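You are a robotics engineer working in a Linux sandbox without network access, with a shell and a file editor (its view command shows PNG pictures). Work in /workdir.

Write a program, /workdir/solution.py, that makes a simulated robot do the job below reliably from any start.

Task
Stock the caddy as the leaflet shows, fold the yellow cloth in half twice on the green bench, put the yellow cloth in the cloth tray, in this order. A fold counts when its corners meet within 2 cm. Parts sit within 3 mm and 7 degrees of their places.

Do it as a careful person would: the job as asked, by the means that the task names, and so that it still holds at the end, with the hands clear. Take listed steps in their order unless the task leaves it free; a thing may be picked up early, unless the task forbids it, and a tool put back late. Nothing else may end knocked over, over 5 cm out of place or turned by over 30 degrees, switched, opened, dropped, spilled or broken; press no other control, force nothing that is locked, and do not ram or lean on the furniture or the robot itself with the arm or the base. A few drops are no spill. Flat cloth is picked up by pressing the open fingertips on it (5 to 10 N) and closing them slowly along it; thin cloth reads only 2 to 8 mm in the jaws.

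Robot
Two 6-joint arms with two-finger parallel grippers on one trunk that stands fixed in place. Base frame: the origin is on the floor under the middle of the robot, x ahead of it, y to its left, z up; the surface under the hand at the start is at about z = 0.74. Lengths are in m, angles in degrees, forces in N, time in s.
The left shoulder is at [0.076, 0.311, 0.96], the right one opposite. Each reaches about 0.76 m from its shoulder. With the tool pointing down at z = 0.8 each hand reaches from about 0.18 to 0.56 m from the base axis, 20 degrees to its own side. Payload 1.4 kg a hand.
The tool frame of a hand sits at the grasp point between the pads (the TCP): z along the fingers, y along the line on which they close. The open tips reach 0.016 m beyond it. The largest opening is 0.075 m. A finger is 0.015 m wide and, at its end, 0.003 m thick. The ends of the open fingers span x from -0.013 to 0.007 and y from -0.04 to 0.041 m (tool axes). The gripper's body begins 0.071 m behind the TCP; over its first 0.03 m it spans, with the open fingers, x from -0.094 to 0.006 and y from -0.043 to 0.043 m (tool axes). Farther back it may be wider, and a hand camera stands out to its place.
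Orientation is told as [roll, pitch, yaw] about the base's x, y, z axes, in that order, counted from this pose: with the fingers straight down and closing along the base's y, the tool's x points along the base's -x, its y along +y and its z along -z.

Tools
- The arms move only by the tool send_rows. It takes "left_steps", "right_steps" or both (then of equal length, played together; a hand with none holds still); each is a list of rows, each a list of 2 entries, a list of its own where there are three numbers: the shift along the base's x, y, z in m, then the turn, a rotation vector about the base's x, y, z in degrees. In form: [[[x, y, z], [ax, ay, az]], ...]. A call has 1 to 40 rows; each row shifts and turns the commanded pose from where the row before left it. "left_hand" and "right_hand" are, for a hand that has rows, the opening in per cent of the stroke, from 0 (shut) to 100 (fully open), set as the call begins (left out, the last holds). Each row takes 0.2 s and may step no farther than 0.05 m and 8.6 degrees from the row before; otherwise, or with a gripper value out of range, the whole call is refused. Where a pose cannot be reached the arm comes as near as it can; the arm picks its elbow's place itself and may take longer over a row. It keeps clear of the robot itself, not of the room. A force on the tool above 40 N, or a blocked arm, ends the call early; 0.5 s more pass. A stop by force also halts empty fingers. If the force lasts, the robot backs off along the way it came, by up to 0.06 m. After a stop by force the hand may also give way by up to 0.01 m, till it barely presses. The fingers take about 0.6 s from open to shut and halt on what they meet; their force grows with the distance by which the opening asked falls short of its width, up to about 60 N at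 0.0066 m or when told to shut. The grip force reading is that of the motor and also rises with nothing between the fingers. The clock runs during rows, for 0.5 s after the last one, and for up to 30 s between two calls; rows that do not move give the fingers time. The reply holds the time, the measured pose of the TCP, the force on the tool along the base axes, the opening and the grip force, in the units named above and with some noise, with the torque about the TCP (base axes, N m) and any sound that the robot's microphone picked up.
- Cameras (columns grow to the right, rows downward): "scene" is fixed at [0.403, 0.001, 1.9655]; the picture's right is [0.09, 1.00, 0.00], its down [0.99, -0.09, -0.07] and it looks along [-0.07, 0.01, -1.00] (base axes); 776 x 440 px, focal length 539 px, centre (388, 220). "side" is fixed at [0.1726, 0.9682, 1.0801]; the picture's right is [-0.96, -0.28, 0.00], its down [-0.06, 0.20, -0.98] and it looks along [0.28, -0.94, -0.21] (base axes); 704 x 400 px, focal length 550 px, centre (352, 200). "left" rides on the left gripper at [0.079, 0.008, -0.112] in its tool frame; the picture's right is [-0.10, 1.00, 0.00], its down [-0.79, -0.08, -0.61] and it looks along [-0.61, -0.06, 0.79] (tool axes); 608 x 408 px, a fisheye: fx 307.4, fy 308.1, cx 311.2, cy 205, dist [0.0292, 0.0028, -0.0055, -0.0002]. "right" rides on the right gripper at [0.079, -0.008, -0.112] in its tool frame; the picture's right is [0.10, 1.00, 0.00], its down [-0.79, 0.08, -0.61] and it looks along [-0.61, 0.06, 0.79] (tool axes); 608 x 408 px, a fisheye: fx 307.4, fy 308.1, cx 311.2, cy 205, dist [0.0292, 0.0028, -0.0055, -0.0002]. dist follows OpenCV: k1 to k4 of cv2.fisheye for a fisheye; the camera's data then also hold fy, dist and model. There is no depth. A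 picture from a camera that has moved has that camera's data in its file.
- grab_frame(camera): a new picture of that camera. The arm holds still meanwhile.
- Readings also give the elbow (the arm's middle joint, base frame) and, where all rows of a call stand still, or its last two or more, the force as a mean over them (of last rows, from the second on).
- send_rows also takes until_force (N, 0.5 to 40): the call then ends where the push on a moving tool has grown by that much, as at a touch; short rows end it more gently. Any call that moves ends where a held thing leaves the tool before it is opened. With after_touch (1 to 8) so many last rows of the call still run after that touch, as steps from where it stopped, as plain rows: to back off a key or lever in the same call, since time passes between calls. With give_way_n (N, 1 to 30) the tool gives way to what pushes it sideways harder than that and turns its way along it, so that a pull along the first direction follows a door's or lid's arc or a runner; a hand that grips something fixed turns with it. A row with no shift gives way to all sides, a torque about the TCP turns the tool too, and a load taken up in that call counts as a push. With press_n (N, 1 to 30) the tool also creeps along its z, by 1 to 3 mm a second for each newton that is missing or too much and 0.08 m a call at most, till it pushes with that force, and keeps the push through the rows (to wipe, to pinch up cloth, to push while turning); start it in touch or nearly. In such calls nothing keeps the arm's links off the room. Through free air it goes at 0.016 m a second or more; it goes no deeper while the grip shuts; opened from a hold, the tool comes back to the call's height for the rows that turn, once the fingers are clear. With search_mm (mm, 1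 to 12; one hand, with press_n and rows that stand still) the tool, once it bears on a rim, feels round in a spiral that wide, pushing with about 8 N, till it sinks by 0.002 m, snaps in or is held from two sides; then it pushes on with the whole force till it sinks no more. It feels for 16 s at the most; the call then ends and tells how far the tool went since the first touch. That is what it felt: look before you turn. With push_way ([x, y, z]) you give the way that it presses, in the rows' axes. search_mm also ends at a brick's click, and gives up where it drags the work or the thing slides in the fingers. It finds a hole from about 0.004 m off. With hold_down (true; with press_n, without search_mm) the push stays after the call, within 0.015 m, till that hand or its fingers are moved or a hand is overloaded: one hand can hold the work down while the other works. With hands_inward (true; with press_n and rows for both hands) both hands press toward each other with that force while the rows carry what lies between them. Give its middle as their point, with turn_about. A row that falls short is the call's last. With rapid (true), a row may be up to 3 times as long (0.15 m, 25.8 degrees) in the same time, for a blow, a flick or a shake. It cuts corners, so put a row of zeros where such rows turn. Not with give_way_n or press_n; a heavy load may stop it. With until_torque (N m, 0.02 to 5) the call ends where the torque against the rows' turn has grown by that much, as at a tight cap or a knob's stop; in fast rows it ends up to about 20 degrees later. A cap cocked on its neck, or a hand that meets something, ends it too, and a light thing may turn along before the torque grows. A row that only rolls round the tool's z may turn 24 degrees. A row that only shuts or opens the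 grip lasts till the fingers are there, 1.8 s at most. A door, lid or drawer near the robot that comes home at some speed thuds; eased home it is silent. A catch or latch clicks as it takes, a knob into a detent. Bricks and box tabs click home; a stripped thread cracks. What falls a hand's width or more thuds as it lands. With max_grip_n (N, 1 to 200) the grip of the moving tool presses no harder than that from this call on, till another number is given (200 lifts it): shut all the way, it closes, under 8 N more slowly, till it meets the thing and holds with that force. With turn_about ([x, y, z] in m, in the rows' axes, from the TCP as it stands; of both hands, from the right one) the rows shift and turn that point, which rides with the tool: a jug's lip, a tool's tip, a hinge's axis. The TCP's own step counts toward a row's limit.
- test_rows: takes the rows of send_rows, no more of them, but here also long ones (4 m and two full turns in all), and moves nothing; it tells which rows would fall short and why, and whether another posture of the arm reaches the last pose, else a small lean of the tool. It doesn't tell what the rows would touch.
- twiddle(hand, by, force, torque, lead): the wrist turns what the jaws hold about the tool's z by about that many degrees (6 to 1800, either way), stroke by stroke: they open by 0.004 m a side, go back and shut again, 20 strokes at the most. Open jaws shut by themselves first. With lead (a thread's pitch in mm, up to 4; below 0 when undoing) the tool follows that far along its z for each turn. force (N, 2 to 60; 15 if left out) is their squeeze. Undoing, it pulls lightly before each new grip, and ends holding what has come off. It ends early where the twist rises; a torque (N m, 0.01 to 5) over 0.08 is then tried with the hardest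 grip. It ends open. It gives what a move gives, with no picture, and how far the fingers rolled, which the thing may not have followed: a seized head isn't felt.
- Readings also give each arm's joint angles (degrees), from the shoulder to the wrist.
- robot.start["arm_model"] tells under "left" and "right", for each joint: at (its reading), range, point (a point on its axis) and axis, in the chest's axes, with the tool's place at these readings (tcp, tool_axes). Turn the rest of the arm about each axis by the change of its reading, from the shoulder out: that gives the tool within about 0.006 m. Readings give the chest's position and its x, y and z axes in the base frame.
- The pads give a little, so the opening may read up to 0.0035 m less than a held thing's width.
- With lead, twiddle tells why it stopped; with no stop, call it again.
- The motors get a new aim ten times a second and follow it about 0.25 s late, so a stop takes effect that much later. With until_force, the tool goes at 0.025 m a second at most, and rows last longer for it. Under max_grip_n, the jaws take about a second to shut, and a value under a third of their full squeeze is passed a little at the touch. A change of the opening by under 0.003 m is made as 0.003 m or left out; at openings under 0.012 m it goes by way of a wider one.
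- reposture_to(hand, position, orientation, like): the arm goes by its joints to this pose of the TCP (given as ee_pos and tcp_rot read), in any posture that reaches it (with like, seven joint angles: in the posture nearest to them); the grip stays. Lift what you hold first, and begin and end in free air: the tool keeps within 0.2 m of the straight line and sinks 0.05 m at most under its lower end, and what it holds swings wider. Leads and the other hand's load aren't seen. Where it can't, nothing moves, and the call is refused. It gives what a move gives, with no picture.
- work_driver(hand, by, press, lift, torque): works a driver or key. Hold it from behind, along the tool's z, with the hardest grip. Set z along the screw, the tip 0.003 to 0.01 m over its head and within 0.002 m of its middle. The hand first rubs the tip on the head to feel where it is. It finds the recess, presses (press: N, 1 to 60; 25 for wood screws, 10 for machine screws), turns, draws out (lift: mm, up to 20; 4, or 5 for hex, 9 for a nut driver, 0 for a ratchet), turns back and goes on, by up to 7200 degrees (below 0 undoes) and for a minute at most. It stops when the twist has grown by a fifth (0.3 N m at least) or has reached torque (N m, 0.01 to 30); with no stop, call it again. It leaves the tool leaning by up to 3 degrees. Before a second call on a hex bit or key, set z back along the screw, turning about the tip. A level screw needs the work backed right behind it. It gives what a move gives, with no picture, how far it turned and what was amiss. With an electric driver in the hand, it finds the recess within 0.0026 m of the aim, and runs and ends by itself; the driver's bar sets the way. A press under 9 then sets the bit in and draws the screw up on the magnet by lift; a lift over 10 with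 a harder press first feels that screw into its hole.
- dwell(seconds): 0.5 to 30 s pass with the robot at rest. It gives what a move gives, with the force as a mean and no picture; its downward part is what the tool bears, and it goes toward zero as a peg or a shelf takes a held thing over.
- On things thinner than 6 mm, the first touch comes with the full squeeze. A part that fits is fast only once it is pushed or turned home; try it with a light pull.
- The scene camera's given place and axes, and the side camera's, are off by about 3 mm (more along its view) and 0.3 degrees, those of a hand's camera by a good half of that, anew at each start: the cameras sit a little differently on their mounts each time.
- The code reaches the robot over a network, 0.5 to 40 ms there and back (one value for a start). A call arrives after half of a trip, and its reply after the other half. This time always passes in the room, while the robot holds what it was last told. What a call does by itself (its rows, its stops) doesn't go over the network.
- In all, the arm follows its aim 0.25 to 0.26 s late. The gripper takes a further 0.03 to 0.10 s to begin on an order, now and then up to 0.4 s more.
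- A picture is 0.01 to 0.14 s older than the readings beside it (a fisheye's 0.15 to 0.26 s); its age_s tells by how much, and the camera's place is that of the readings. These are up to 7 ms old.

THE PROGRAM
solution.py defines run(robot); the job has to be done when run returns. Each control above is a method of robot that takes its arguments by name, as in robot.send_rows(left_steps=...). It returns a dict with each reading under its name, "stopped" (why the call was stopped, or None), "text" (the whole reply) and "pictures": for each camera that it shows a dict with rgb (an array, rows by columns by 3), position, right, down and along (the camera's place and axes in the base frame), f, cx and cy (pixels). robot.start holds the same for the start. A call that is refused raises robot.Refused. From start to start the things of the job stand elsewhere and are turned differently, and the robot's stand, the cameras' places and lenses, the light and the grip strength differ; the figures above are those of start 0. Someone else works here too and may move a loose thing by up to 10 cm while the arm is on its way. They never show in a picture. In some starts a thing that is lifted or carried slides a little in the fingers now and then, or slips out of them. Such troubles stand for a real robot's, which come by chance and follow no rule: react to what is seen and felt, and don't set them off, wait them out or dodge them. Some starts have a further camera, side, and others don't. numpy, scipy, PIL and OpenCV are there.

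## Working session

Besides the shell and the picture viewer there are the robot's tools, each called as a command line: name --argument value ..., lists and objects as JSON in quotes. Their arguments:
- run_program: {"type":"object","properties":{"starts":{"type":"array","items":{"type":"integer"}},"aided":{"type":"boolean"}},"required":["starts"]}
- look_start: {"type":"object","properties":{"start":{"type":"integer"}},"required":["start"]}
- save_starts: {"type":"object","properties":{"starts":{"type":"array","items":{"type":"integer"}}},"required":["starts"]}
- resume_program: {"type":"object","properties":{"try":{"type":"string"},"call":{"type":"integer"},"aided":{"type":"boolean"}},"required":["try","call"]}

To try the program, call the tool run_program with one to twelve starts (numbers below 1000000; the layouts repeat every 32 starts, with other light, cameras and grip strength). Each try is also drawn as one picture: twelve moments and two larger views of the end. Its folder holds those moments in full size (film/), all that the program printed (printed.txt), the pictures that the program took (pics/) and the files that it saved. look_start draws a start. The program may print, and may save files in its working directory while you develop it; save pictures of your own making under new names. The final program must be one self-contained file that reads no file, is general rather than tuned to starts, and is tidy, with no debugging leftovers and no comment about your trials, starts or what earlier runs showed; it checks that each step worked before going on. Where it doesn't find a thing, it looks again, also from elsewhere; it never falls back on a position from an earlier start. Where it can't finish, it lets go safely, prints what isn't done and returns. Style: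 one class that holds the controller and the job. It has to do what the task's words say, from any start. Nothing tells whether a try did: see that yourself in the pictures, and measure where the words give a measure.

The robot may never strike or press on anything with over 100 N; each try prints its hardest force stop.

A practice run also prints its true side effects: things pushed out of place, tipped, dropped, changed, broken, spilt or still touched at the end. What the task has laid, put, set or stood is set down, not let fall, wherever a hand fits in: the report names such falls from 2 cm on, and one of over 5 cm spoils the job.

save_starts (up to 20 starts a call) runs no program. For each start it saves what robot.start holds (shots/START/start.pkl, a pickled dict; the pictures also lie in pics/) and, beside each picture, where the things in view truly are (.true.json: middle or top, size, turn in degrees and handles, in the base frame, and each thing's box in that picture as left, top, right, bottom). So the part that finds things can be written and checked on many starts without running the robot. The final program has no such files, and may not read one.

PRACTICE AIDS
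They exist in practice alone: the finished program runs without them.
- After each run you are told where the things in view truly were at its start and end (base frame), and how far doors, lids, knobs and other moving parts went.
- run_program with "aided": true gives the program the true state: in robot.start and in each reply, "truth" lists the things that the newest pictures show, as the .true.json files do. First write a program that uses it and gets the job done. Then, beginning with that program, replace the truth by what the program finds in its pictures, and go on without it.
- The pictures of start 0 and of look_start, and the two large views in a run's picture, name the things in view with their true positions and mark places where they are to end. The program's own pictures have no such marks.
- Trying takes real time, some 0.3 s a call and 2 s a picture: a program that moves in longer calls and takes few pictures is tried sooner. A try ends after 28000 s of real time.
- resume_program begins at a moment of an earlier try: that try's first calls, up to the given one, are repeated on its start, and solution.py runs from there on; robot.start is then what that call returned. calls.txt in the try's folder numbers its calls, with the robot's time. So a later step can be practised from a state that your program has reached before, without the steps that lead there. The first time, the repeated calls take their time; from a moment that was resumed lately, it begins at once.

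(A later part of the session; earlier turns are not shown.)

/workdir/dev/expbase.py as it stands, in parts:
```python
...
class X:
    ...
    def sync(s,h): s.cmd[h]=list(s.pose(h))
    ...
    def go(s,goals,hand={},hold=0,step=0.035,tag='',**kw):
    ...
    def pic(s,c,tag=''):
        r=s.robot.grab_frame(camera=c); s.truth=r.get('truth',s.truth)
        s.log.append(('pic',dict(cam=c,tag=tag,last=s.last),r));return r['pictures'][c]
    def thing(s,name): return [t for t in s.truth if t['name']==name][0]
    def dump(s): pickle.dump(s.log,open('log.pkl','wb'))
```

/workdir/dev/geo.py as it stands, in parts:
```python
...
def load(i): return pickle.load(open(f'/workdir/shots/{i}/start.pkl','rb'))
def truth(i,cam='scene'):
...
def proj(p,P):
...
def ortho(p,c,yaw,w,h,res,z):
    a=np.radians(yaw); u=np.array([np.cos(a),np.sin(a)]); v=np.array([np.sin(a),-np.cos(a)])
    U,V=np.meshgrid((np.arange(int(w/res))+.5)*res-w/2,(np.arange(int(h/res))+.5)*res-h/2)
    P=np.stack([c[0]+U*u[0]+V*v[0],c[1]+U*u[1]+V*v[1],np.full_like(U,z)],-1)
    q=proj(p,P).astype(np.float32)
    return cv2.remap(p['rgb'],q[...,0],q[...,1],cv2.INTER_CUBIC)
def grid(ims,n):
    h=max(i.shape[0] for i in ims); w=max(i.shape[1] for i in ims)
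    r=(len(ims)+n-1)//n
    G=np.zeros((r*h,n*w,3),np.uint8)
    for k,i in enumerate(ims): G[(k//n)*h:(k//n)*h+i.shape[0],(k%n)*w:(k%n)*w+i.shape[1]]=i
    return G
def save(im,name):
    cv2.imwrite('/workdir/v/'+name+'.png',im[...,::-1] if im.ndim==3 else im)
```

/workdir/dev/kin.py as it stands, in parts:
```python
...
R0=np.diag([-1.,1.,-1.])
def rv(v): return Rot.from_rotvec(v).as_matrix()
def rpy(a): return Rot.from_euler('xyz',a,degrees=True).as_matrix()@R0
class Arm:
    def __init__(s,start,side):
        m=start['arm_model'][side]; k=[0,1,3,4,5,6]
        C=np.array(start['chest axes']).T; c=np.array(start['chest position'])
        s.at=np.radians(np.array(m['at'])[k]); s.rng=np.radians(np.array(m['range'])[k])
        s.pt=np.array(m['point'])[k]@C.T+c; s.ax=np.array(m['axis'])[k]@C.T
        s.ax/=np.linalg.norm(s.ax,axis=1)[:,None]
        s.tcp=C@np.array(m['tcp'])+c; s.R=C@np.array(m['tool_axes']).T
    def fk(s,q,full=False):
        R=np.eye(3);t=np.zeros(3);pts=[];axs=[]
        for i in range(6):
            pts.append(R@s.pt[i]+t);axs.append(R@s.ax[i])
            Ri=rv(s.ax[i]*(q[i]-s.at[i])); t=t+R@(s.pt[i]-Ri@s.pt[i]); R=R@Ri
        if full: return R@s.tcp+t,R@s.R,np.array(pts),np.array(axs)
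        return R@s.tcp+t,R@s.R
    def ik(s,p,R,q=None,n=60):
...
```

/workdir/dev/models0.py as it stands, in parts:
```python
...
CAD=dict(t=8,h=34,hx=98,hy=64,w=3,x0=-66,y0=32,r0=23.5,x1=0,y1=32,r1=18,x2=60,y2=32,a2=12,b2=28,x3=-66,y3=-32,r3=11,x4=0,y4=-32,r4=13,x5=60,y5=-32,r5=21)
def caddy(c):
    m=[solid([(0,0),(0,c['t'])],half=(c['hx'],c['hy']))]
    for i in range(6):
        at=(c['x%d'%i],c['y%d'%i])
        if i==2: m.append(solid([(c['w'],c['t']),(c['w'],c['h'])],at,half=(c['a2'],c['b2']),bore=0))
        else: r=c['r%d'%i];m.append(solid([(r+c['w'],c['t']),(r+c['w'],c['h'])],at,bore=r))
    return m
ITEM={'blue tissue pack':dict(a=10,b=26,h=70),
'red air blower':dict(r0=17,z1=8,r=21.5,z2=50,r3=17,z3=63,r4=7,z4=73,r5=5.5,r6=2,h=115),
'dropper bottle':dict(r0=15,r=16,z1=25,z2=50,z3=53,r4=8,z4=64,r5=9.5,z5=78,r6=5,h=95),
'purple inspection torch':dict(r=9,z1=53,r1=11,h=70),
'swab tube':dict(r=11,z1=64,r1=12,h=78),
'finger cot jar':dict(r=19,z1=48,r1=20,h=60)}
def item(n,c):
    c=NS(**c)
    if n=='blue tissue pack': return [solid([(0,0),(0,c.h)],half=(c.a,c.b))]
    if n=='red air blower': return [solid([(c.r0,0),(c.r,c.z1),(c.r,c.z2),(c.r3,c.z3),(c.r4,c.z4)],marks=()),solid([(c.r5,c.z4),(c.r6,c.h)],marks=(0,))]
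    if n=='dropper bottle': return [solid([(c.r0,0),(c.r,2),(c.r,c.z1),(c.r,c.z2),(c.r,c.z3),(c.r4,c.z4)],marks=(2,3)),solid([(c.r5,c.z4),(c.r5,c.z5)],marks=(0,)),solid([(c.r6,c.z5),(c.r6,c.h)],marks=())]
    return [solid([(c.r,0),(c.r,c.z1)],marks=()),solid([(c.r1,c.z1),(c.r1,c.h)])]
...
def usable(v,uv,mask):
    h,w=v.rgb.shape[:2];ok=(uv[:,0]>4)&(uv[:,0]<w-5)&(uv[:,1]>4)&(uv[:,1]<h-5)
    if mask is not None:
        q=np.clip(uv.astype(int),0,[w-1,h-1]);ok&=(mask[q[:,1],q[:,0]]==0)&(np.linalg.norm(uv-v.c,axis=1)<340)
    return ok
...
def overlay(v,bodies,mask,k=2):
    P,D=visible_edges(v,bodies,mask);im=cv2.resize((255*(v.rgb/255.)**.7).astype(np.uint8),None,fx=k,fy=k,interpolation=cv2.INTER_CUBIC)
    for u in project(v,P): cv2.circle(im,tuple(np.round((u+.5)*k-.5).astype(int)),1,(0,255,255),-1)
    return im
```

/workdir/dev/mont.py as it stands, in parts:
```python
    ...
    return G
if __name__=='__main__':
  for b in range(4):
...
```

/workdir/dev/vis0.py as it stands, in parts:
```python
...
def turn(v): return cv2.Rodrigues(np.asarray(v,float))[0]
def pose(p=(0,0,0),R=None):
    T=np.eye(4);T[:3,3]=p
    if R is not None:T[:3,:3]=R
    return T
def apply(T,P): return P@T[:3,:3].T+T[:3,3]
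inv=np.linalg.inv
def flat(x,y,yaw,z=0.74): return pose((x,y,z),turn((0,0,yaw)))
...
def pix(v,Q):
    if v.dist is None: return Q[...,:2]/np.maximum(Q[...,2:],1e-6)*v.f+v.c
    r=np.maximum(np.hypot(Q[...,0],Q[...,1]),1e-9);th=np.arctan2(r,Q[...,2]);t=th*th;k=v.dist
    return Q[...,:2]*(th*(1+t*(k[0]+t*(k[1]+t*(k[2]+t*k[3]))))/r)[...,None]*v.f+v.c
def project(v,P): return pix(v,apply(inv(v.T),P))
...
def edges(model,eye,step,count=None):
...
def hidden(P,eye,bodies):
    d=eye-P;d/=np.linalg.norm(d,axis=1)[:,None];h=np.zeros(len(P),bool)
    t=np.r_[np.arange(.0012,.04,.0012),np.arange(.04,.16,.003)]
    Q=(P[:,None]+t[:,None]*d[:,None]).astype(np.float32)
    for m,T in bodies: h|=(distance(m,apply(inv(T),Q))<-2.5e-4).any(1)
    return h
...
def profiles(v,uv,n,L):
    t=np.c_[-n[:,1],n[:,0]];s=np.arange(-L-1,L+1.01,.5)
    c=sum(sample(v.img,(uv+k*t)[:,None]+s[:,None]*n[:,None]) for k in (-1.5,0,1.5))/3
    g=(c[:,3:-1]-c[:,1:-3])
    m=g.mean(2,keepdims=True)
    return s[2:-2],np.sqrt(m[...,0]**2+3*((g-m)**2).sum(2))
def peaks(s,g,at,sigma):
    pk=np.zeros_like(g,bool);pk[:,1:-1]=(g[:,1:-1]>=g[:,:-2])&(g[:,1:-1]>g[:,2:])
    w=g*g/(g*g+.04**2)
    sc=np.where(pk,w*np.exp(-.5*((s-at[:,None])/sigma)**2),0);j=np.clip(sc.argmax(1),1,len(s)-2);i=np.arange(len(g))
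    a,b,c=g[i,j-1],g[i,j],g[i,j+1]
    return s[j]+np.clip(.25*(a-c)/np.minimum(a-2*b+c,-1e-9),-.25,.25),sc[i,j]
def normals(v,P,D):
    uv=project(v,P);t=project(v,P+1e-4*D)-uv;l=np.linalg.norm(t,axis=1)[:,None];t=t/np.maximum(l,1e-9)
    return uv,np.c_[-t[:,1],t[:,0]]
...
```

View /workdir/v/a.png

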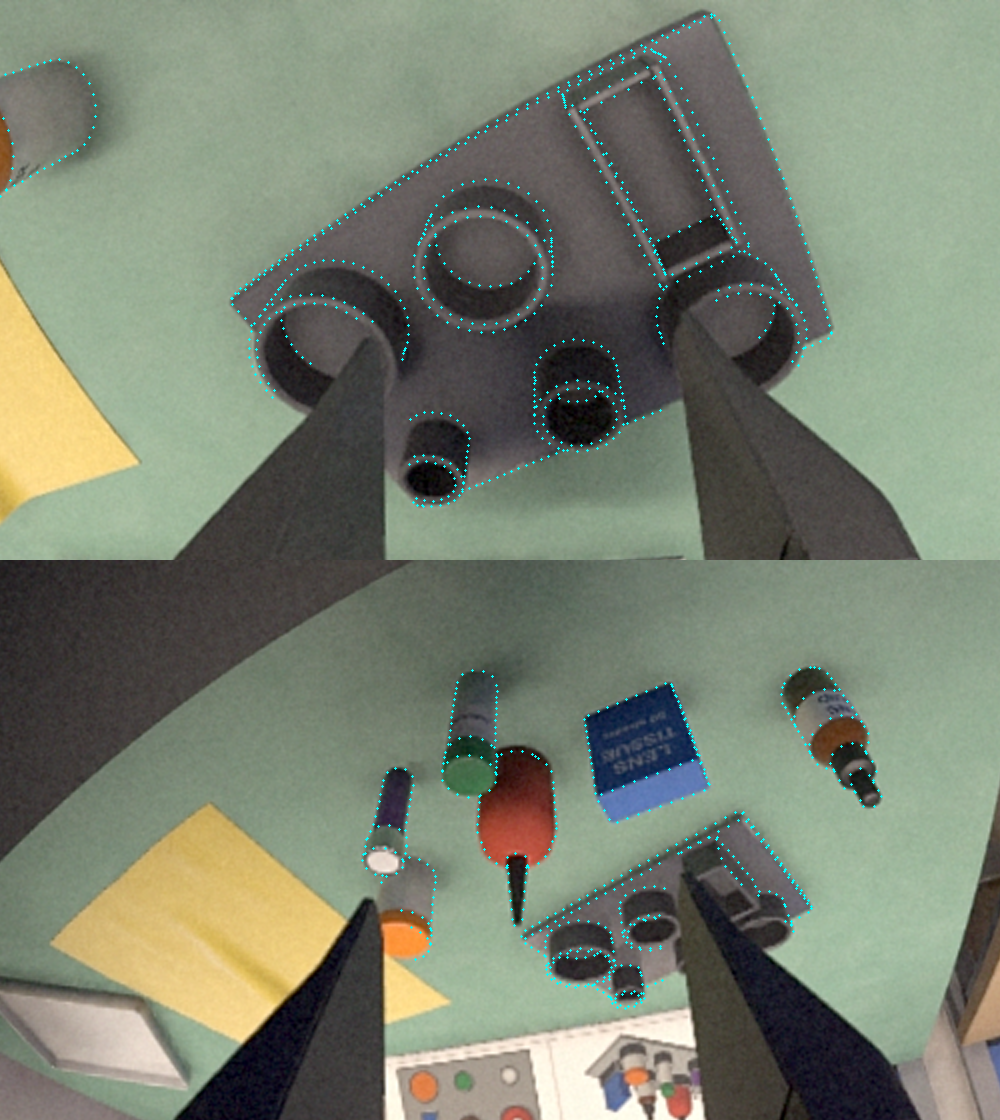

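```bash
cd /workdir/dev; cat > ba.py <<'E'
from models0 import *; import geo,pickle,time,copy,sys
np.set_printoptions(precision=2,suppress=True,linewidth=200)
V=pickle.load(open('V0.pkl','rb'))[:26]
tr=geo.truth(0)
PAR={'caddy':dict(CAD),**{n:dict(c) for n,c in ITEM.items()}}
for n in PAR: PAR[n].update(X=tr[n]['centre'][0]*1000,Y=tr[n]['centre'][1]*1000,A=tr[n]['yaw'])
P0=copy.deepcopy(PAR)
def body(n,c): return (caddy(c) if n=='caddy' else item(n,c)),flat(c['X']/1000,c['Y']/1000,np.radians(c['A']))
keys=[(n,k) for n in PAR for k in PAR[n]]
def sig(n,k):
    if k in 'XY': return .3
    if k=='A': return .3
    if n=='caddy' and k in('hx','hy','h'): return .15
    if k=='h': return .3
    return 2.
for rnd,sg in enumerate([3,2,1.5,1.2,1,1]):
    bodies=[body(n,c) for n,c in PAR.items()]
    N=len(keys);H=np.diag([1/sig(*k)**2 for k in keys]);b=np.array([(P0[n][k]-PAR[n][k])/sig(n,k)**2 for n,k in keys]);st=[];res=[]
    for v in V:
        eye=v.T[:3,3];Js=[];os_=[];ws=[]
        for n,c in PAR.items():
            m,T=body(n,c);cnt={};step=4*np.linalg.norm(eye-T[:3,3])/v.f[0]
            P,D,K=edges(m,apply(inv(T),eye),step,cnt);P=apply(T,P);D=D@T[:3,:3].T
            ok=usable(v,project(v,P),v.mask);ok[ok]=~hidden(P[ok],eye,bodies)
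            if ok.sum()<5: continue
            P=P[ok];D=D[ok];K=[k for k,o in zip(K,ok) if o];uv,nn=normals(v,P,D);s,g=profiles(v,uv,nn,8);o,w=peaks(s,g,np.zeros(len(P)),sg)
            J=np.zeros((len(P),N+6));Q=apply(inv(v.T),P)
            J[:,N:]=np.stack([((pix(v,apply(inv(pose(e[:3],turn(e[3:]))),Q))-uv)*nn).sum(1)/1e-5 for e in 1e-5*np.eye(6)],1)
            for k in c:
                c2=dict(c);c2[k]+=.01;m2,T2=body(n,c2);P2,_,K2=edges(m2,apply(inv(T2),eye),step,cnt);d=dict(zip(K2,apply(T2,P2)))
                P2=np.array([d.get(kk,p) for kk,p in zip(K,P)]);J[:,keys.index((n,k))]=((project(v,P2)-uv)*nn).sum(1)/.01
            Js.append(J);os_.append(o);ws.append(w)
        J=np.concatenate(Js);o=np.concatenate(os_);w=np.concatenate(ws)*.3;res.append(np.sqrt(np.average(o*o,weights=w)))
        A=(J.T*w)@J;g=(J.T*w)@o;C=inv(A[N:,N:]);H+=A[:N,:N]-A[:N,N:]@C@A[N:,:N];b+=g[:N]-A[:N,N:]@C@g[N:];st.append((C,A[N:,:N],g[N:]))
    x=np.linalg.solve(H,b)
    for (n,k),d in zip(keys,x): PAR[n][k]+=d
    for v,(C,B,g) in zip(V,st): e=C@(g-B@x);v.T=v.T@pose(e[:3],turn(e[3:]))
    print(rnd,np.mean(res))
for n in PAR: print(n,{k:round(float(v),1) for k,v in PAR[n].items()})
pickle.dump((V,PAR),open('V1.pkl','wb'))
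bodies=[body(n,c) for n,c in PAR.items()]
geo.save(geo.grid([overlay(V[3],bodies,V[3].mask,3)[:800,400:1500]],1),'a')
E
time python3 ba.py
```

```text
0 1.1944431120998555
1 0.8229794846971882
2 0.6761312131778219
3 0.581270473270895
4 0.5201733876400344
5 0.5120401681057325
caddy {'t': 10.9, 'h': 33.3, 'hx': 97.7, 'hy': 63.4, 'w': 2.9, 'x0': -66.0, 'y0': 29.7, 'r0': 22.7, 'x1': -0.5, 'y1': 30.0, 'r1': 17.3, 'x2': 59.8, 'y2': 30.0, 'a2': 11.1, 'b2': 27.2, 'x3': -65.7, 'y3': -34.5, 'r3': 10.0, 'x4': -0.3, 'y4': -34.3, 'r4': 12.1, 'x5': 60.0, 'y5': -34.1, 'r5': 20.2, 'X': 508.8, 'Y': 238.3, 'A': 108.1}
blue tissue pack {'a': 9.8, 'b': 25.7, 'h': 70.0, 'X': 319.9, 'Y': 267.0, 'A': -176.0}
red air blower {'r0': 18.4, 'z1': 2.7, 'r': 21.2, 'z2': 50.7, 'r3': 18.7, 'z3': 62.8, 'r4': 7.8, 'z4': 74.6, 'r5': 5.4, 'r6': 1.7, 'h': 115.0, 'X': 332.7, 'Y': 188.9, 'A': 102.0}
dropper bottle {'r0': 14.1, 'r': 15.7, 'z1': 25.2, 'z2': 50.5, 'z3': 51.3, 'r4': 8.3, 'z4': 63.5, 'r5': 9.6, 'z5': 77.5, 'r6': 4.9, 'h': 94.9, 'X': 339.1, 'Y': 366.8, 'A': -124.0}
purple inspection torch {'r': 8.4, 'z1': 53.6, 'r1': 10.2, 'h': 69.7, 'X': 304.8, 'Y': 122.8, 'A': 41.0}
swab tube {'r': 10.7, 'z1': 62.8, 'r1': 11.8, 'h': 77.9, 'X': 269.5, 'Y': 194.8, 'A': -106.0}
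finger cot jar {'r': 18.7, 'z1': 49.0, 'r1': 19.7, 'h': 59.8, 'X': 382.1, 'Y': 80.5, 'A': 83.0}
real	0m17.405s
user	0m32.465s
sys	0m0.718s
```

View /workdir/v/a.png

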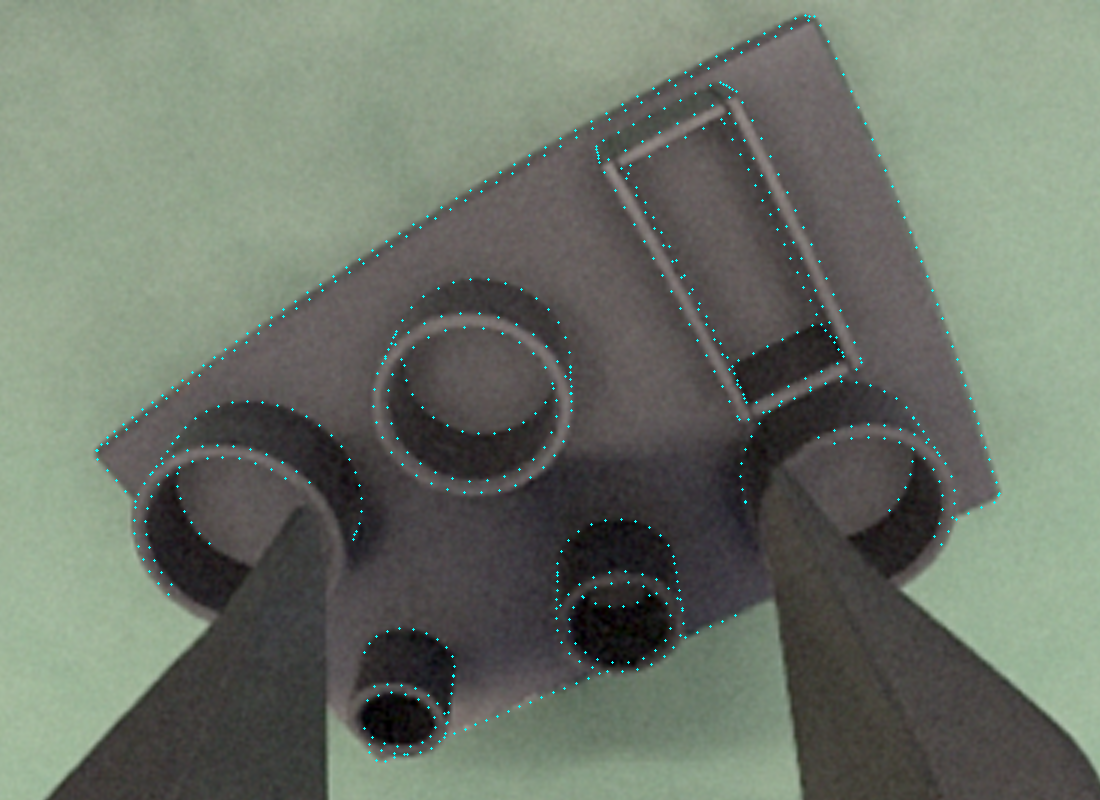

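```bash
cd /workdir/dev; cat > armfit.py <<'E'
from models0 import *; import geo,pickle
from kin import *
np.set_printoptions(precision=2,suppress=True,linewidth=200,formatter={'float':lambda x:'%6.2f'%x})
V,PAR=pickle.load(open('V1.pkl','rb'))
log=pickle.load(open('../runs/005_start0/log.pkl','rb'));st=log[0][2]
for h in ['left','right']:
    a=Arm(st,h);prev=None
    for v in V:
        if v.cam!=h: continue
        q=np.radians(np.array(v.last[h+'_joint angles'])[[0,1,3,4,5,6]])
        tool=pose(v.last[h+'_ee_pos'],rpy(v.last[h+'_tcp_rot']));tt=v.T@inv(v.T0)@tool
        q0,_=a.ik(tool[:3,3],tool[:3,:3],q);q1,_=a.ik(tt[:3,3],tt[:3,:3],q)
        print(h[0],np.degrees(q),'dq',np.degrees(q1-q0),'tcp',1000*(tt-tool)[:3,3],'rot(tool)',np.degrees(Rot.from_matrix(tool[:3,:3].T@tt[:3,:3]).as_rotvec()),'mv',''.join('+' if d>0 else '-' for d in (q-prev if prev is not None else q)))
        prev=q
print(inv(tool)@v.T0)
E
python3 armfit.py
```

```text
l [ -0.40  24.60  74.20  80.70  90.00  -0.40] dq [ -1.06   0.50  -1.73   1.70  -1.64  -0.22] tcp [ -0.38   1.66   4.79] rot(tool) [  1.64   0.45  -0.85] mv -++++-
l [  7.10  37.50  67.70  74.80  89.90  -0.10] dq [ -1.01   0.61  -2.33   2.55  -1.47   0.05] tcp [ -0.83   2.70   6.57] rot(tool) [  1.47   0.81  -1.07] mv ++---+
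l [  7.90  47.70  63.70  68.60  89.80   0.00] dq [ -0.89   0.61  -2.19   2.65  -1.44   0.06] tcp [ -1.40   2.51   5.74] rot(tool) [  1.45   1.06  -0.97] mv ++---+
l [  7.90  50.10  67.80  61.10  89.80   0.00] dq [ -0.78   0.88  -2.81   2.82  -1.40   0.12] tcp [  1.01   1.54   5.86] rot(tool) [  1.39   0.88  -0.91] mv -++---
l [  7.80  37.20  93.20  30.30  90.10   0.10] dq [ -0.56   0.86  -2.13   2.88  -1.59   0.03] tcp [ -1.20  -0.13   1.72] rot(tool) [  1.41   1.60  -0.59] mv --+-++
l [  9.40  33.00 102.80  10.30  90.10   0.10] dq [ -0.69   0.48  -1.18   1.95  -1.17   0.20] tcp [ -1.13   2.39  -0.68] rot(tool) [  0.79   1.26  -0.79] mv +-+---
l [ -3.70  36.90  77.50  54.80  89.90  40.80] dq [ -0.24   1.06  -2.66   2.37  -1.34  -0.25] tcp [  1.82  -1.77   4.52] rot(tool) [  0.48   1.43   0.01] mv -+-+-+
l [ 16.40  40.50  71.50  57.50  90.30 -40.80] dq [ -1.17   0.55  -1.58   1.79  -1.83   0.53] tcp [ -0.35   3.81   1.83] rot(tool) [  1.73  -0.49  -1.69] mv ++-++-
l [ -5.90  32.60  87.10  51.40  89.20  83.80] dq [ -0.11   1.43  -2.94   2.70  -1.05  -0.69] tcp [  1.97  -1.96   2.98] rot(tool) [ -1.06   1.17   0.56] mv --+--+
l [  6.70  42.20  59.40  57.70  90.40   0.60] dq [ -0.85   1.36  -2.88   2.62  -1.51   0.42] tcp [ -0.06   2.66   1.71] rot(tool) [  1.20   1.11  -1.23] mv ++-++-
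l [  9.90  42.70  64.60  87.30  90.20   0.20] dq [ -1.05   1.18  -3.30   0.73  -1.40   0.13] tcp [  5.73   1.32   5.14] rot(tool) [  1.66  -0.27  -1.14] mv ++++--
l [ 13.80  -4.00 114.10  60.20  90.10   0.20] dq [ -1.02   1.21  -2.09   2.33  -1.37  -0.07] tcp [ -0.06   0.55   4.38] rot(tool) [  1.21   1.45  -0.95] mv +-+---
l [ 19.80 -32.10 133.70  58.10  90.10  -0.10] dq [ -1.01   0.47  -1.05   1.41  -1.29  -0.06] tcp [ -1.86  -0.00   3.12] rot(tool) [  0.95   0.83  -0.89] mv +-+---
l [-17.70  17.30  91.40  60.90  90.90 -53.70] dq [ -0.34  -0.04  -1.14   1.45  -2.23   0.57] tcp [  0.22  -4.69   3.76] rot(tool) [  1.51  -1.58  -0.91] mv -+-++-
l [ 30.30  27.00  77.80  65.40  89.10  63.90] dq [ -1.02   0.70  -1.84   2.28  -0.91  -0.73] tcp [  0.98   5.17   3.72] rot(tool) [ -0.67   1.17  -0.31] mv ++-+-+
l [  7.00  37.50  67.30  74.40  89.60   0.20] dq [ -0.47   0.93  -2.45   2.19  -1.52   0.18] tcp [  0.46  -1.43   4.65] rot(tool) [  1.52   0.67  -0.66] mv -+-++-
l [  7.00  37.50  67.30  74.40  89.60   0.20] dq [ -0.46   0.95  -2.51   2.21  -1.51   0.16] tcp [  0.61  -1.43   4.74] rot(tool) [  1.50   0.65  -0.63] mv ------
l [  8.30  37.30  82.20  50.60  89.90   0.40] dq [ -0.79   0.67  -1.84   2.18  -1.49   0.05] tcp [ -0.29   1.49   3.22] rot(tool) [  1.35   1.01  -0.85] mv +-+-++
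l [ 24.60  23.50  85.10  72.50  90.00   0.00] dq [ -1.07   0.54  -1.20   1.17  -1.35   0.04] tcp [  1.27   1.79   2.36] rot(tool) [  1.37   0.52  -1.11] mv +-+++-
r [ 47.70   5.40 125.10  20.30  94.00 -82.50] dq [ -0.11  -2.44   2.05  -0.30   0.29   1.02] tcp [ -4.88  -7.50   3.52] rot(tool) [  0.72   0.24   1.17] mv +++++-
r [ 46.20  -2.00 135.40  -2.50  94.10 -41.30] dq [  0.55  -2.15   1.90  -0.30  -0.35  -1.27] tcp [ -7.44  -2.11   2.30] rot(tool) [ -0.19  -0.94  -1.59] mv --+-++
r [ 55.60 -17.50 137.90   9.10  90.10  -0.30] dq [  0.21  -2.40   1.61  -0.12   0.34  -0.97] tcp [ -3.30  -5.69   2.33] rot(tool) [  0.18  -0.91  -1.11] mv +-++-+
r [ 50.40  48.50  49.40  61.60  90.80 -41.50] dq [  0.12  -3.75   6.00  -4.17  -0.93   1.00] tcp [ -5.54   0.17   3.89] rot(tool) [  0.52  -2.08   0.90] mv -+-++-
r [ 46.10  50.50  55.70  43.10  89.90  -0.40] dq [  0.09  -1.86   2.43  -1.14  -0.44  -0.94] tcp [ -3.42  -1.45   4.88] rot(tool) [ -0.48  -0.57  -1.03] mv -++--+
r [ 51.70  41.70  65.60  53.00  91.70 -84.40] dq [ -0.38  -1.39   2.24  -1.22  -0.73   0.85] tcp [ -1.65  -4.20   0.17] rot(tool) [  0.32  -0.64   1.21] mv +-+++-
r [ 43.70  44.00  49.40  76.30  90.80 -18.50] dq [  0.28  -2.05   3.01  -1.82  -0.51  -0.88] tcp [ -3.70   0.63   2.22] rot(tool) [ -0.25  -0.99  -1.14] mv -+-+-+
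[[  0.10  -0.79  -0.61   0.08]
 [  1.00   0.08   0.06  -0.01]
 [ -0.00  -0.61   0.79  -0.11]
 [  0.00   0.00   0.00   1.00]]
```

```bash
cd /workdir/dev; cat >> expbase.py <<'E'
    DEL={'left':np.radians([-0.7,0.8,-2.1,2.2,-1.45,0]),'right':np.radians([0.1,-2.1,2.1,-0.7,-0.4,0])}
    def tocmd(s,h,p,R):
        q,e=s.arm[h].ik(np.array(p),R,s.q(h))
        if e>5e-4: print('UNREACH true',h,p,e)
        return s.arm[h].fk(q-s.DEL[h])
    def true(s,h):
        p,R=s.pose(h);q,_=s.arm[h].ik(p,R,s.q(h));return s.arm[h].fk(q+s.DEL[h])
    def tgo(s,goals,**kw): return s.go({h:s.tocmd(h,*g) for h,g in goals.items()},**kw)
    def still(s,hs,n=2,hand={},tag='',**kw):
        for h in hs: kw[h+'_steps']=[[[0,0,0],[0,0,0]]]*n
        for h,v in hand.items(): kw[h+'_hand']=v
        t=time.time();t0=s.last.get('time');r=s.last=s.robot.send_rows(**kw);s.log.append(('still',dict(kw=kw,tag=tag),r))
        for h in hs: print(tag,h,'wall %.1f dt %.1f'%(time.time()-t,r['time']-t0),'true',s.true(h)[0],'F',r[h+'_ft_force'],'gap',r[h+'_finger_gap'],r[h+'_grip_force'],r['stopped'] or '')
        extra=[l for l in r['text'].split('\n') if not l.startswith(('left','right','chest','time'))]
        if extra: print('   ',extra)
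        return r
    def cloth(s,tag=''):
        s.pic('side',tag);s.pic('scene',tag);t=s.thing('yellow cloth');print('CLOTH',tag,t['own_corners'],t['top_z'],t.get('lies_open'));return np.array(t['own_corners'])
def yo(yaw,tilt): return rv([0,0,np.radians(yaw)])@rv([0,-np.radians(tilt),0])@R0
E
cat > e2.py <<'E'
def run(robot):
    x=X(robot)
    try:
        A,B,C,D=np.array(x.thing('yellow cloth')['own_corners'])
        ex=(C+D-A-B);ex/=np.linalg.norm(ex);ey=np.array([-ex[1],ex[0],0]);yaw=np.degrees(np.arctan2(ex[1],ex[0]))
        up=np.array([0,0,1.]);g={'right':C-.015*ex+.03*ey,'left':D-.015*ex-.03*ey}
        O={'right':yo(yaw,15),'left':yo(yaw-20,28)}
        H=['left','right']
        x.tgo({h:(g[h]+.17*up-.04*ex,O[h]) for h in H},hand={h:55 for h in H})
        x.tgo({h:(g[h]+.03*up,O[h]) for h in H})
        x.pic('right');x.pic('left')
        for h in H:
            x.still([h],8,press_n=6,push_way=[0,0,-1],tag='press')
            x.pic(h)
            x.still([h],10,press_n=6,push_way=[0,0,-1],hand={h:0},max_grip_n=6,tag='close')
            x.still([h],2,hand={h:0},max_grip_n=200,tag='firm')
            x.pic(h);x.sync(h)
        x.cloth('pinched')
        x.tgo({h:(g[h]+.06*up-.02*ex,O[h]) for h in H},tag='lift',step=.015)
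        x.cloth('lift');x.pic('right');x.pic('left')
        t={'right':B+.01*ex+.02*ey,'left':A+.01*ex-.02*ey}
        for f,z in [(.25,.10),(.5,.12),(.75,.09),(.92,.05),(1,.028)]:
            x.tgo({h:(g[h]+(t[h]-g[h])*f+z*up,O[h]) for h in H},tag='arc',step=.015)
            if f in(.5,1): x.cloth('arc')
        x.pic('right');x.pic('left')
        x.still(H,3,hand={h:50 for h in H})
        x.tgo({h:(t[h]+.12*up-.02*ex,O[h]) for h in H},tag='up')
        x.cloth('done');x.pic('right');x.pic('left')
    finally: x.dump()
E
cat kin.py expbase.py e2.py > ../solution.py
cat > show.py <<'E'
import sys,glob
from geo import *
def pics(run):
    d=glob.glob('/workdir/runs/%03d_*'%int(run))[0]
    return [(m['cam'],m['tag'],r['pictures'][m['cam']],r.get('truth')) for k,m,r in pickle.load(open(d+'/log.pkl','rb')) if k=='pic']
def crop(c,p,tr,w=400,h=300):
    im=p['rgb']
    if c in('left','right'): im=im[20:290,130:490]
    else:
        cl=[t for t in tr if t['name']=='yellow cloth']
        ctr=np.mean(cl[0]['own_corners'],0)*.5+np.array(cl[0]['centre'])*.5 if cl else np.array([.42,-.1,.75])
        if c=='scene': im=ortho(p,ctr,90,.48,.36,.0012,.742)
        else:
            u=proj(p,ctr+[0,0,.03]);s=p['f']*.42/np.linalg.norm(ctr-p['position']);im=cv2.getRectSubPix(im,(int(s),int(s*.75)),tuple(map(float,u)))
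    return cv2.resize((255*(im/255.)**.8).astype(np.uint8),(w,h),interpolation=cv2.INTER_CUBIC)
if __name__=='__main__':
    P=pics(sys.argv[1]);idx=eval(sys.argv[2]) if len(sys.argv)>2 else range(len(P));ims=[]
    for i in idx:
        c,tag,p,tr=P[i];im=crop(c,p,tr,340,255);cv2.putText(im,'%d %s %s'%(i,c,tag),(3,14),0,.5,(0,255,255),1);ims.append(im)
    save(grid(ims,4),'a')
E
```

```text
(no output)
```

run_program --starts '[0]' --aided true

```text
start 0: the program ran to its end; ended at 32 s after 38 calls; force stops 0; side effects: ck cloth is still touched; picture: runs/006_start0/film.png
truly, at the start (base frame, m): caddy middle [0.508, 0.238, 0.757], turned 108.0 degrees; blue tissue pack middle [0.32, 0.267, 0.775], turned -176.0 degrees; red air blower middle [0.333, 0.189, 0.797], turned 102.0 degrees; dropper bottle middle [0.339, 0.366, 0.787], turned -124.0 degrees; purple inspection torch middle [0.305, 0.123, 0.775], turned 41.0 degrees; swab tube middle [0.27, 0.195, 0.779], turned -106.0 degrees; finger cot jar middle [0.382, 0.081, 0.77], turned 83.0 degrees; yellow cloth middle [0.419, -0.131, 0.742], its own corners [[0.257, 0.002, 0.741], [0.287, -0.293, 0.741], [0.579, -0.248, 0.741], [0.553, 0.018, 0.741]], 95% lying open; green bench top [0.58, -0.1, 0.74], turned 90.0 degrees; cloth tray top [0.423, -0.43, 0.744], turned 53.0 degrees
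truly, at the end (base frame, m): caddy middle [0.508, 0.238, 0.757], turned 108.0 degrees; blue tissue pack middle [0.32, 0.267, 0.775], turned -176.0 degrees; red air blower middle [0.333, 0.189, 0.797], turned 102.0 degrees; dropper bottle middle [0.339, 0.366, 0.787], turned -124.0 degrees; purple inspection torch middle [0.305, 0.123, 0.775], turned 41.0 degrees; swab tube middle [0.27, 0.195, 0.779], turned -106.0 degrees; finger cot jar middle [0.382, 0.081, 0.77], turned 83.0 degrees; yellow cloth middle [0.345, -0.132, 0.743], its own corners [[0.268, 0.014, 0.741], [0.287, -0.282, 0.741], [0.354, -0.264, 0.744], [0.334, -0.011, 0.743]], 47% lying open; green bench top [0.58, -0.1, 0.74], turned 90.0 degrees; cloth tray top [0.423, -0.43, 0.744], turned 53.0 degrees; cloth tray middle [0.423, -0.43, 0.751], turned -127.0 degrees; caddy leaflet middle [0.743, 0.067, 0.873], turned -96.0 degrees
, 0.741]] 0.755 0.94
lift left n 4 wall 5.8 t 23.1 [ 0.5173 -0.0203  0.7652] err [ -2.6  -2.6 -34.9] [-0.6  1.4 -0.3] F [7.1, -7.2, -0.6] gap 0.0022 60.2 
lift right n 4 wall 5.8 t 23.1 [ 0.54   -0.215   0.7589] err [ -4.2   8.3 -34.2] [1.6 1.1 0.7] F [8.9, 4.0, -1.2] gap 0.0024 24.1 
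CLOTH lift [[0.27, 0.014, 0.741], [0.287, -0.282, 0.741], [0.552, -0.241, 0.741], [0.529, -0.004, 0.741]] 0.767 0.87
arc left n 5 wall 6.3 t 24.8 [ 0.4602 -0.0223  0.8014] err [-11.2  -6.8 -38.2] [-1.2  3.  -0.9] F [5.1, -7.3, -2.0] gap 0.0022 60.1 
arc right n 5 wall 6.3 t 24.8 [ 0.486  -0.2197  0.7992] err [-13.2  14.3 -35.5] [2.7 3.3 1. ] F [2.4, 3.7, -0.3] gap 0.0024 25.2 
arc left n 5 wall 4.8 t 26.3 [ 0.3938 -0.0303  0.8238] err [ -9.3 -15.1 -35.4] [-3.3  3.1 -1.2] F [3.9, -7.4, 0.0] gap 0.0022 60.4 
arc right n 5 wall 4.8 t 26.3 [ 0.4221 -0.2293  0.8233] err [-11.9  17.5 -33.6] [3.6 3.3 1. ] F [4.8, 5.4, -0.5] gap 0.0024 24.6 
CLOTH arc [[0.269, 0.014, 0.741], [0.287, -0.282, 0.741], [0.437, -0.236, 0.781], [0.402, -0.023, 0.786]] 0.82 0.52
arc left n 5 wall 5.6 t 28.0 [ 0.3275 -0.0387  0.7983] err [ -7.3 -24.1 -31. ] [-5.3  2.8 -1.1] F [3.0, -7.7, -1.3] gap 0.0022 59.9 
arc right n 5 wall 5.6 t 28.0 [ 0.3555 -0.2398  0.7967] err [-12.5  20.  -31.8] [4.6 3.2 0.7] F [4.2, 6.6, -2.6] gap 0.0024 25.2 
arc left n 5 wall 2.9 t 29.0 [ 0.315  -0.0406  0.7895] err [ 26.4 -26.5  -0.5] [-5.7  2.8 -1.1] F [2.7, -7.5, -0.3] gap 0.0022 59.9 
arc right n 5 wall 2.9 t 29.0 [ 0.3393 -0.2425  0.7815] err [16.5 26.2 -7.4] [4.8 3.  0.7] F [2.5, 6.7, -1.7] gap 0.0024 25.3 
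arc left n 3 wall 2.1 t 29.7 [ 0.3144 -0.0412  0.789 ] err [ 47.5 -27.3  20.5] [-5.7  2.7 -1.1] F [2.2, -6.9, -0.7] gap 0.0022 59.8 
arc right n 3 wall 2.1 t 29.7 [ 0.3347 -0.243   0.7753] err [33.2 29.9  8.6] [5.  2.5 0.6] F [3.2, 6.8, -1.6] gap 0.0024 25.7 
CLOTH arc [[0.269, 0.014, 0.741], [0.287, -0.282, 0.741], [0.355, -0.252, 0.744], [0.326, -0.032, 0.754]] 0.779 0.46
 left wall 4.6 dt 1.5 true [ 0.3044 -0.0119  0.7783] F [-0.4, -1.1, -0.5] gap 0.0372 0.1 
 right wall 4.6 dt 1.5 true [ 0.3294 -0.2619  0.7775] F [1.7, 0.7, 0.4] gap 0.0374 0.2 
up left n 3 wall 2.6 t 31.9 [ 0.3022 -0.0095  0.7771] err [ 54.4   7.4 -81.4] [ 1.3  4.5 -0. ] F [-0.2, -1.7, -1.1] gap 0.0372 0.0 
up right n 3 wall 2.6 t 31.9 [ 0.3226 -0.2648  0.8026] err [ 40.9  10.1 -59.7] [0.3 3.4 0.1] F [0.7, 1.4, -1.7] gap 0.0374 0.1 
CLOTH done [[0.268, 0.014, 0.741], [0.287, -0.282, 0.741], [0.354, -0.264, 0.744], [0.334, -0.011, 0.743]] 0.762 0.47
```

```bash
cd /workdir/dev; head -16 ../runs/006*/printed.txt | cut -c1-220; python3 show.py 6
```

```text
 left n 16 wall 3.4 t 3.8 [ 0.5032 -0.0174  0.9116] err [2. 3. 2.] [-0.4 -0.4 -0.3] F [-2.2, 2.1, 0.3] gap 0.041 0.1 
 right n 16 wall 3.4 t 3.8 [ 0.524  -0.2232  0.9062] err [-1.5  1.9  2. ] [-0.2  0.1 -0.2] F [-9.7, -2.3, -1.3] gap 0.041 0.2 
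 left n 5 wall 1.5 t 5.3 [ 0.535  -0.0155  0.7716] err [-5.1  0.5  1.3] [0.6 0.4 0.2] F [-6.7, 4.2, 1.3] gap 0.041 0.0 
 right n 5 wall 1.5 t 5.3 [ 0.5613 -0.2197  0.7674] err [-1.7  1.8  5.1] [-0.2  0.1 -0.4] F [-9.2, -1.4, 1.9] gap 0.041 0.0 
press left wall 3.8 dt 2.2 true [ 0.5447 -0.0185  0.7643] F [-2.3, 1.5, 3.5] gap 0.041 0.1 
close left wall 13.2 dt 5.0 true [ 0.5583 -0.0274  0.7629] F [-3.3, 1.3, 8.3] gap 0.0029 8.9 
firm left wall 4.1 dt 0.9 true [ 0.5586 -0.0275  0.7629] F [-2.3, 1.1, 8.8] gap 0.0022 60.0 
press right wall 6.7 dt 2.2 true [ 0.5647 -0.2174  0.766 ] F [-3.1, 0.3, 3.4] gap 0.041 0.0 
close right wall 20.1 dt 5.1 true [ 0.5725 -0.217   0.7652] F [-3.0, 0.3, 8.8] gap 0.0024 23.9 
firm right wall 4.1 dt 1.0 true [ 0.5725 -0.217   0.7652] F [-2.8, -0.2, 9.1] gap 0.0024 23.8 
CLOTH pinched [[0.288, 0.016, 0.741], [0.294, -0.282, 0.741], [0.588, -0.248, 0.741], [0.57, -0.013, 0.741]] 0.755 0.94
lift left n 4 wall 5.8 t 23.1 [ 0.5173 -0.0203  0.7652] err [ -2.6  -2.6 -34.9] [-0.6  1.4 -0.3] F [7.1, -7.2, -0.6] gap 0.0022 60.2 
lift right n 4 wall 5.8 t 23.1 [ 0.54   -0.215   0.7589] err [ -4.2   8.3 -34.2] [1.6 1.1 0.7] F [8.9, 4.0, -1.2] gap 0.0024 24.1 
CLOTH lift [[0.27, 0.014, 0.741], [0.287, -0.282, 0.741], [0.552, -0.241, 0.741], [0.529, -0.004, 0.741]] 0.767 0.87
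arc left n 5 wall 6.3 t 24.8 [ 0.4602 -0.0223  0.8014] err [-11.2  -6.8 -38.2] [-1.2  3.  -0.9] F [5.1, -7.3, -2.0] gap 0.0022 60.1 
arc right n 5 wall 6.3 t 24.8 [ 0.486  -0.2197  0.7992] err [-13.2  14.3 -35.5] [2.7 3.3 1. ] F [2.4, 3.7, -0.3] gap 0.0024 25.2 
```

View /workdir/v/a.png

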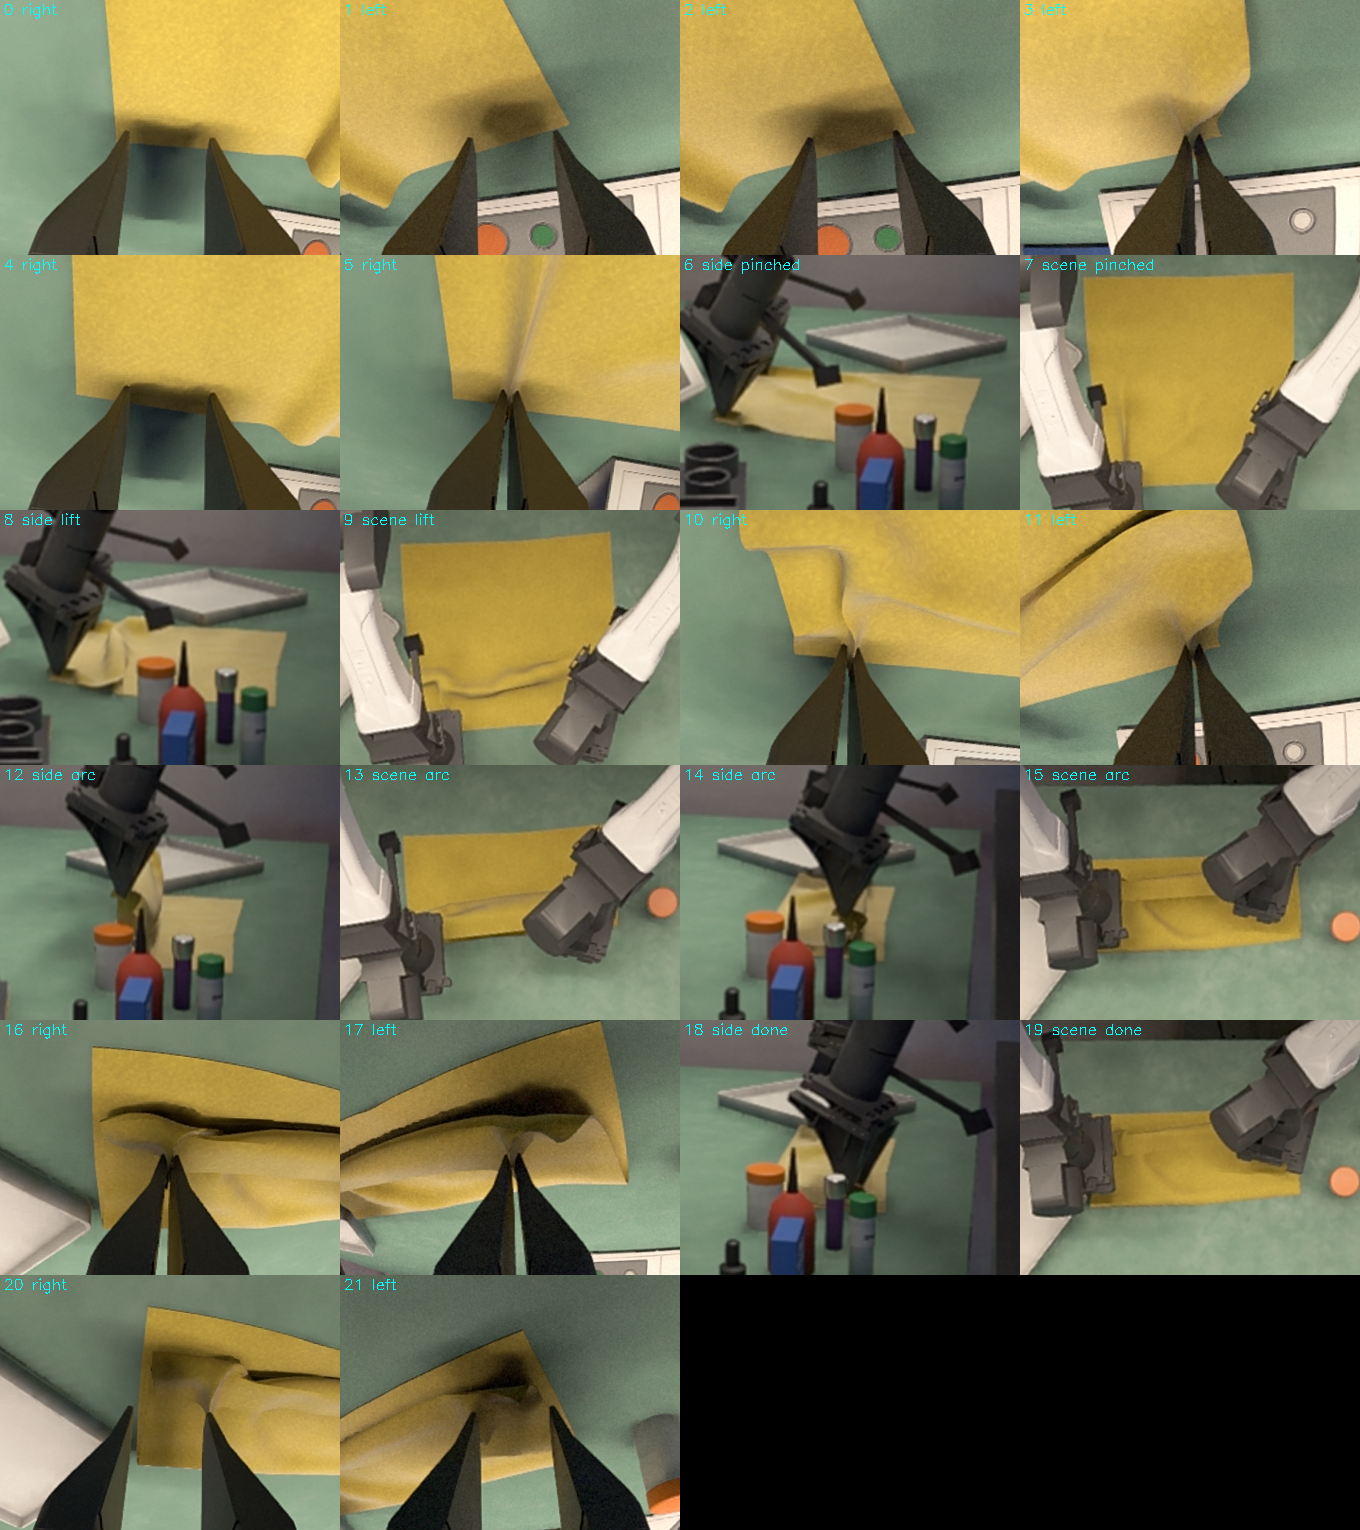

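```bash
cd /workdir/dev; python3 - <<'E'
from geo import *; from kin import *
np.set_printoptions(precision=2,suppress=True,linewidth=200)
log=pickle.load(open('../runs/006_start0/log.pkl','rb'))
for k,m,r in log:
    if k in('go','still'):
        ex=[l for l in r['text'].split('\n') if not l.startswith(('left_','right_','chest','time','left joints','right joints'))]
        if ex: print(m['tag'],ex)
print([k for k in log[-5][2]], [k for k in log[-6][2]])
log=pickle.load(open('../runs/005_start0/log.pkl','rb'))
st=log[0][2];a=Arm(st,'left');E=[];T=[]
for k,m,r in log:
    if k!='go' or 'left_steps' not in m['kw']: continue
    qm=np.radians(np.array(r['left_joint angles'])[[0,1,3,4,5,6]])
    qm,_=a.ik(np.array(r['left_ee_pos']),rpy(r['left_tcp_rot']),qm)
    qc,e=a.ik(*m['cmd']['left'],qm)
    p,R,pts,axs=a.fk(qm,True);J=np.r_[np.cross(axs,p-pts).T,axs.T]
    T.append(J.T@np.r_[r['left_ft_force'],r['left_wrist_torque']]);E.append(qm-qc)
E=np.array(E);T=np.array(T)
for j in range(6):
    k=np.polyfit(T[:,j],E[:,j],1);print(j,'kp',1/k[0],'off',np.degrees(k[1]),'res',np.degrees(np.std(E[:,j]-np.polyval(k,T[:,j]))),'sd',np.degrees(E[:,j].std()))
E
```

```text
arc ["left hand out of reach, approached as far as the arm can: row 2 (row 2: the arm would meet the robot's body; short by 0.007 m and 0.0 degrees)"]
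arc ["left hand out of reach, approached as far as the arm can: row 1 (row 1: the arm would meet the robot's body; short by 0.009 m and 0.0 degrees)"]
up ["left hand out of reach, approached as far as the arm can: row 1 (row 1: the arm would meet the robot's body; short by 0.031 m and 0.0 degrees)"]
['stopped', 'text', 'time', 'left_ee_pos', 'left_tcp_rot', 'left_ft_force', 'left_wrist_torque', 'left_finger_gap', 'left_grip_force', 'left_joint angles', 'left_elbow', 'left hand out of reach, approached as far as the arm can', 'right_ee_pos', 'right_tcp_rot', 'right_ft_force', 'right_wrist_torque', 'right_finger_gap', 'right_grip_force', 'right_joint angles', 'right_elbow', "left joints allow a turn about the tool's z of", "right joints allow a turn about the tool's z of", 'chest position', 'chest axes', 'truth', 'pictures'] ['stopped', 'text', 'time', 'left_ee_pos', 'left_tcp_rot', 'left_ft_force', 'left_mean force', 'left_wrist_torque', 'left_finger_gap', 'left_grip_force', 'left_joint angles', 'left_elbow', 'right_ee_pos', 'right_tcp_rot', 'right_ft_force', 'right_mean force', 'right_wrist_torque', 'right_finger_gap', 'right_grip_force', 'right_joint angles', 'right_elbow', "left joints allow a turn about the tool's z of", "right joints allow a turn about the tool's z of", 'chest position', 'chest axes', 'truth', 'pictures']
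0 kp 185.4703775996803 off -0.2607392569554811 res 0.17836045989306606 sd 0.19194815333753465
1 kp -80.1114842238929 off 0.1415602884386518 res 0.5881136831474116 sd 0.7020384380221699
2 kp 142.65864658090825 off 0.3539249304205946 res 0.34423907091319994 sd 0.6066656543519809
3 kp -189.7898142132888 off -0.0893548631738611 res 0.31809898388708285 sd 0.4198441734005158
4 kp 1116.0218596411398 off -0.05737552028665413 res 0.1944513512994964 sd 0.19451651464887512
5 kp 33.43767960910436 off 0.021542723283695723 res 0.2237799953790762 sd 0.26262558551455717
```

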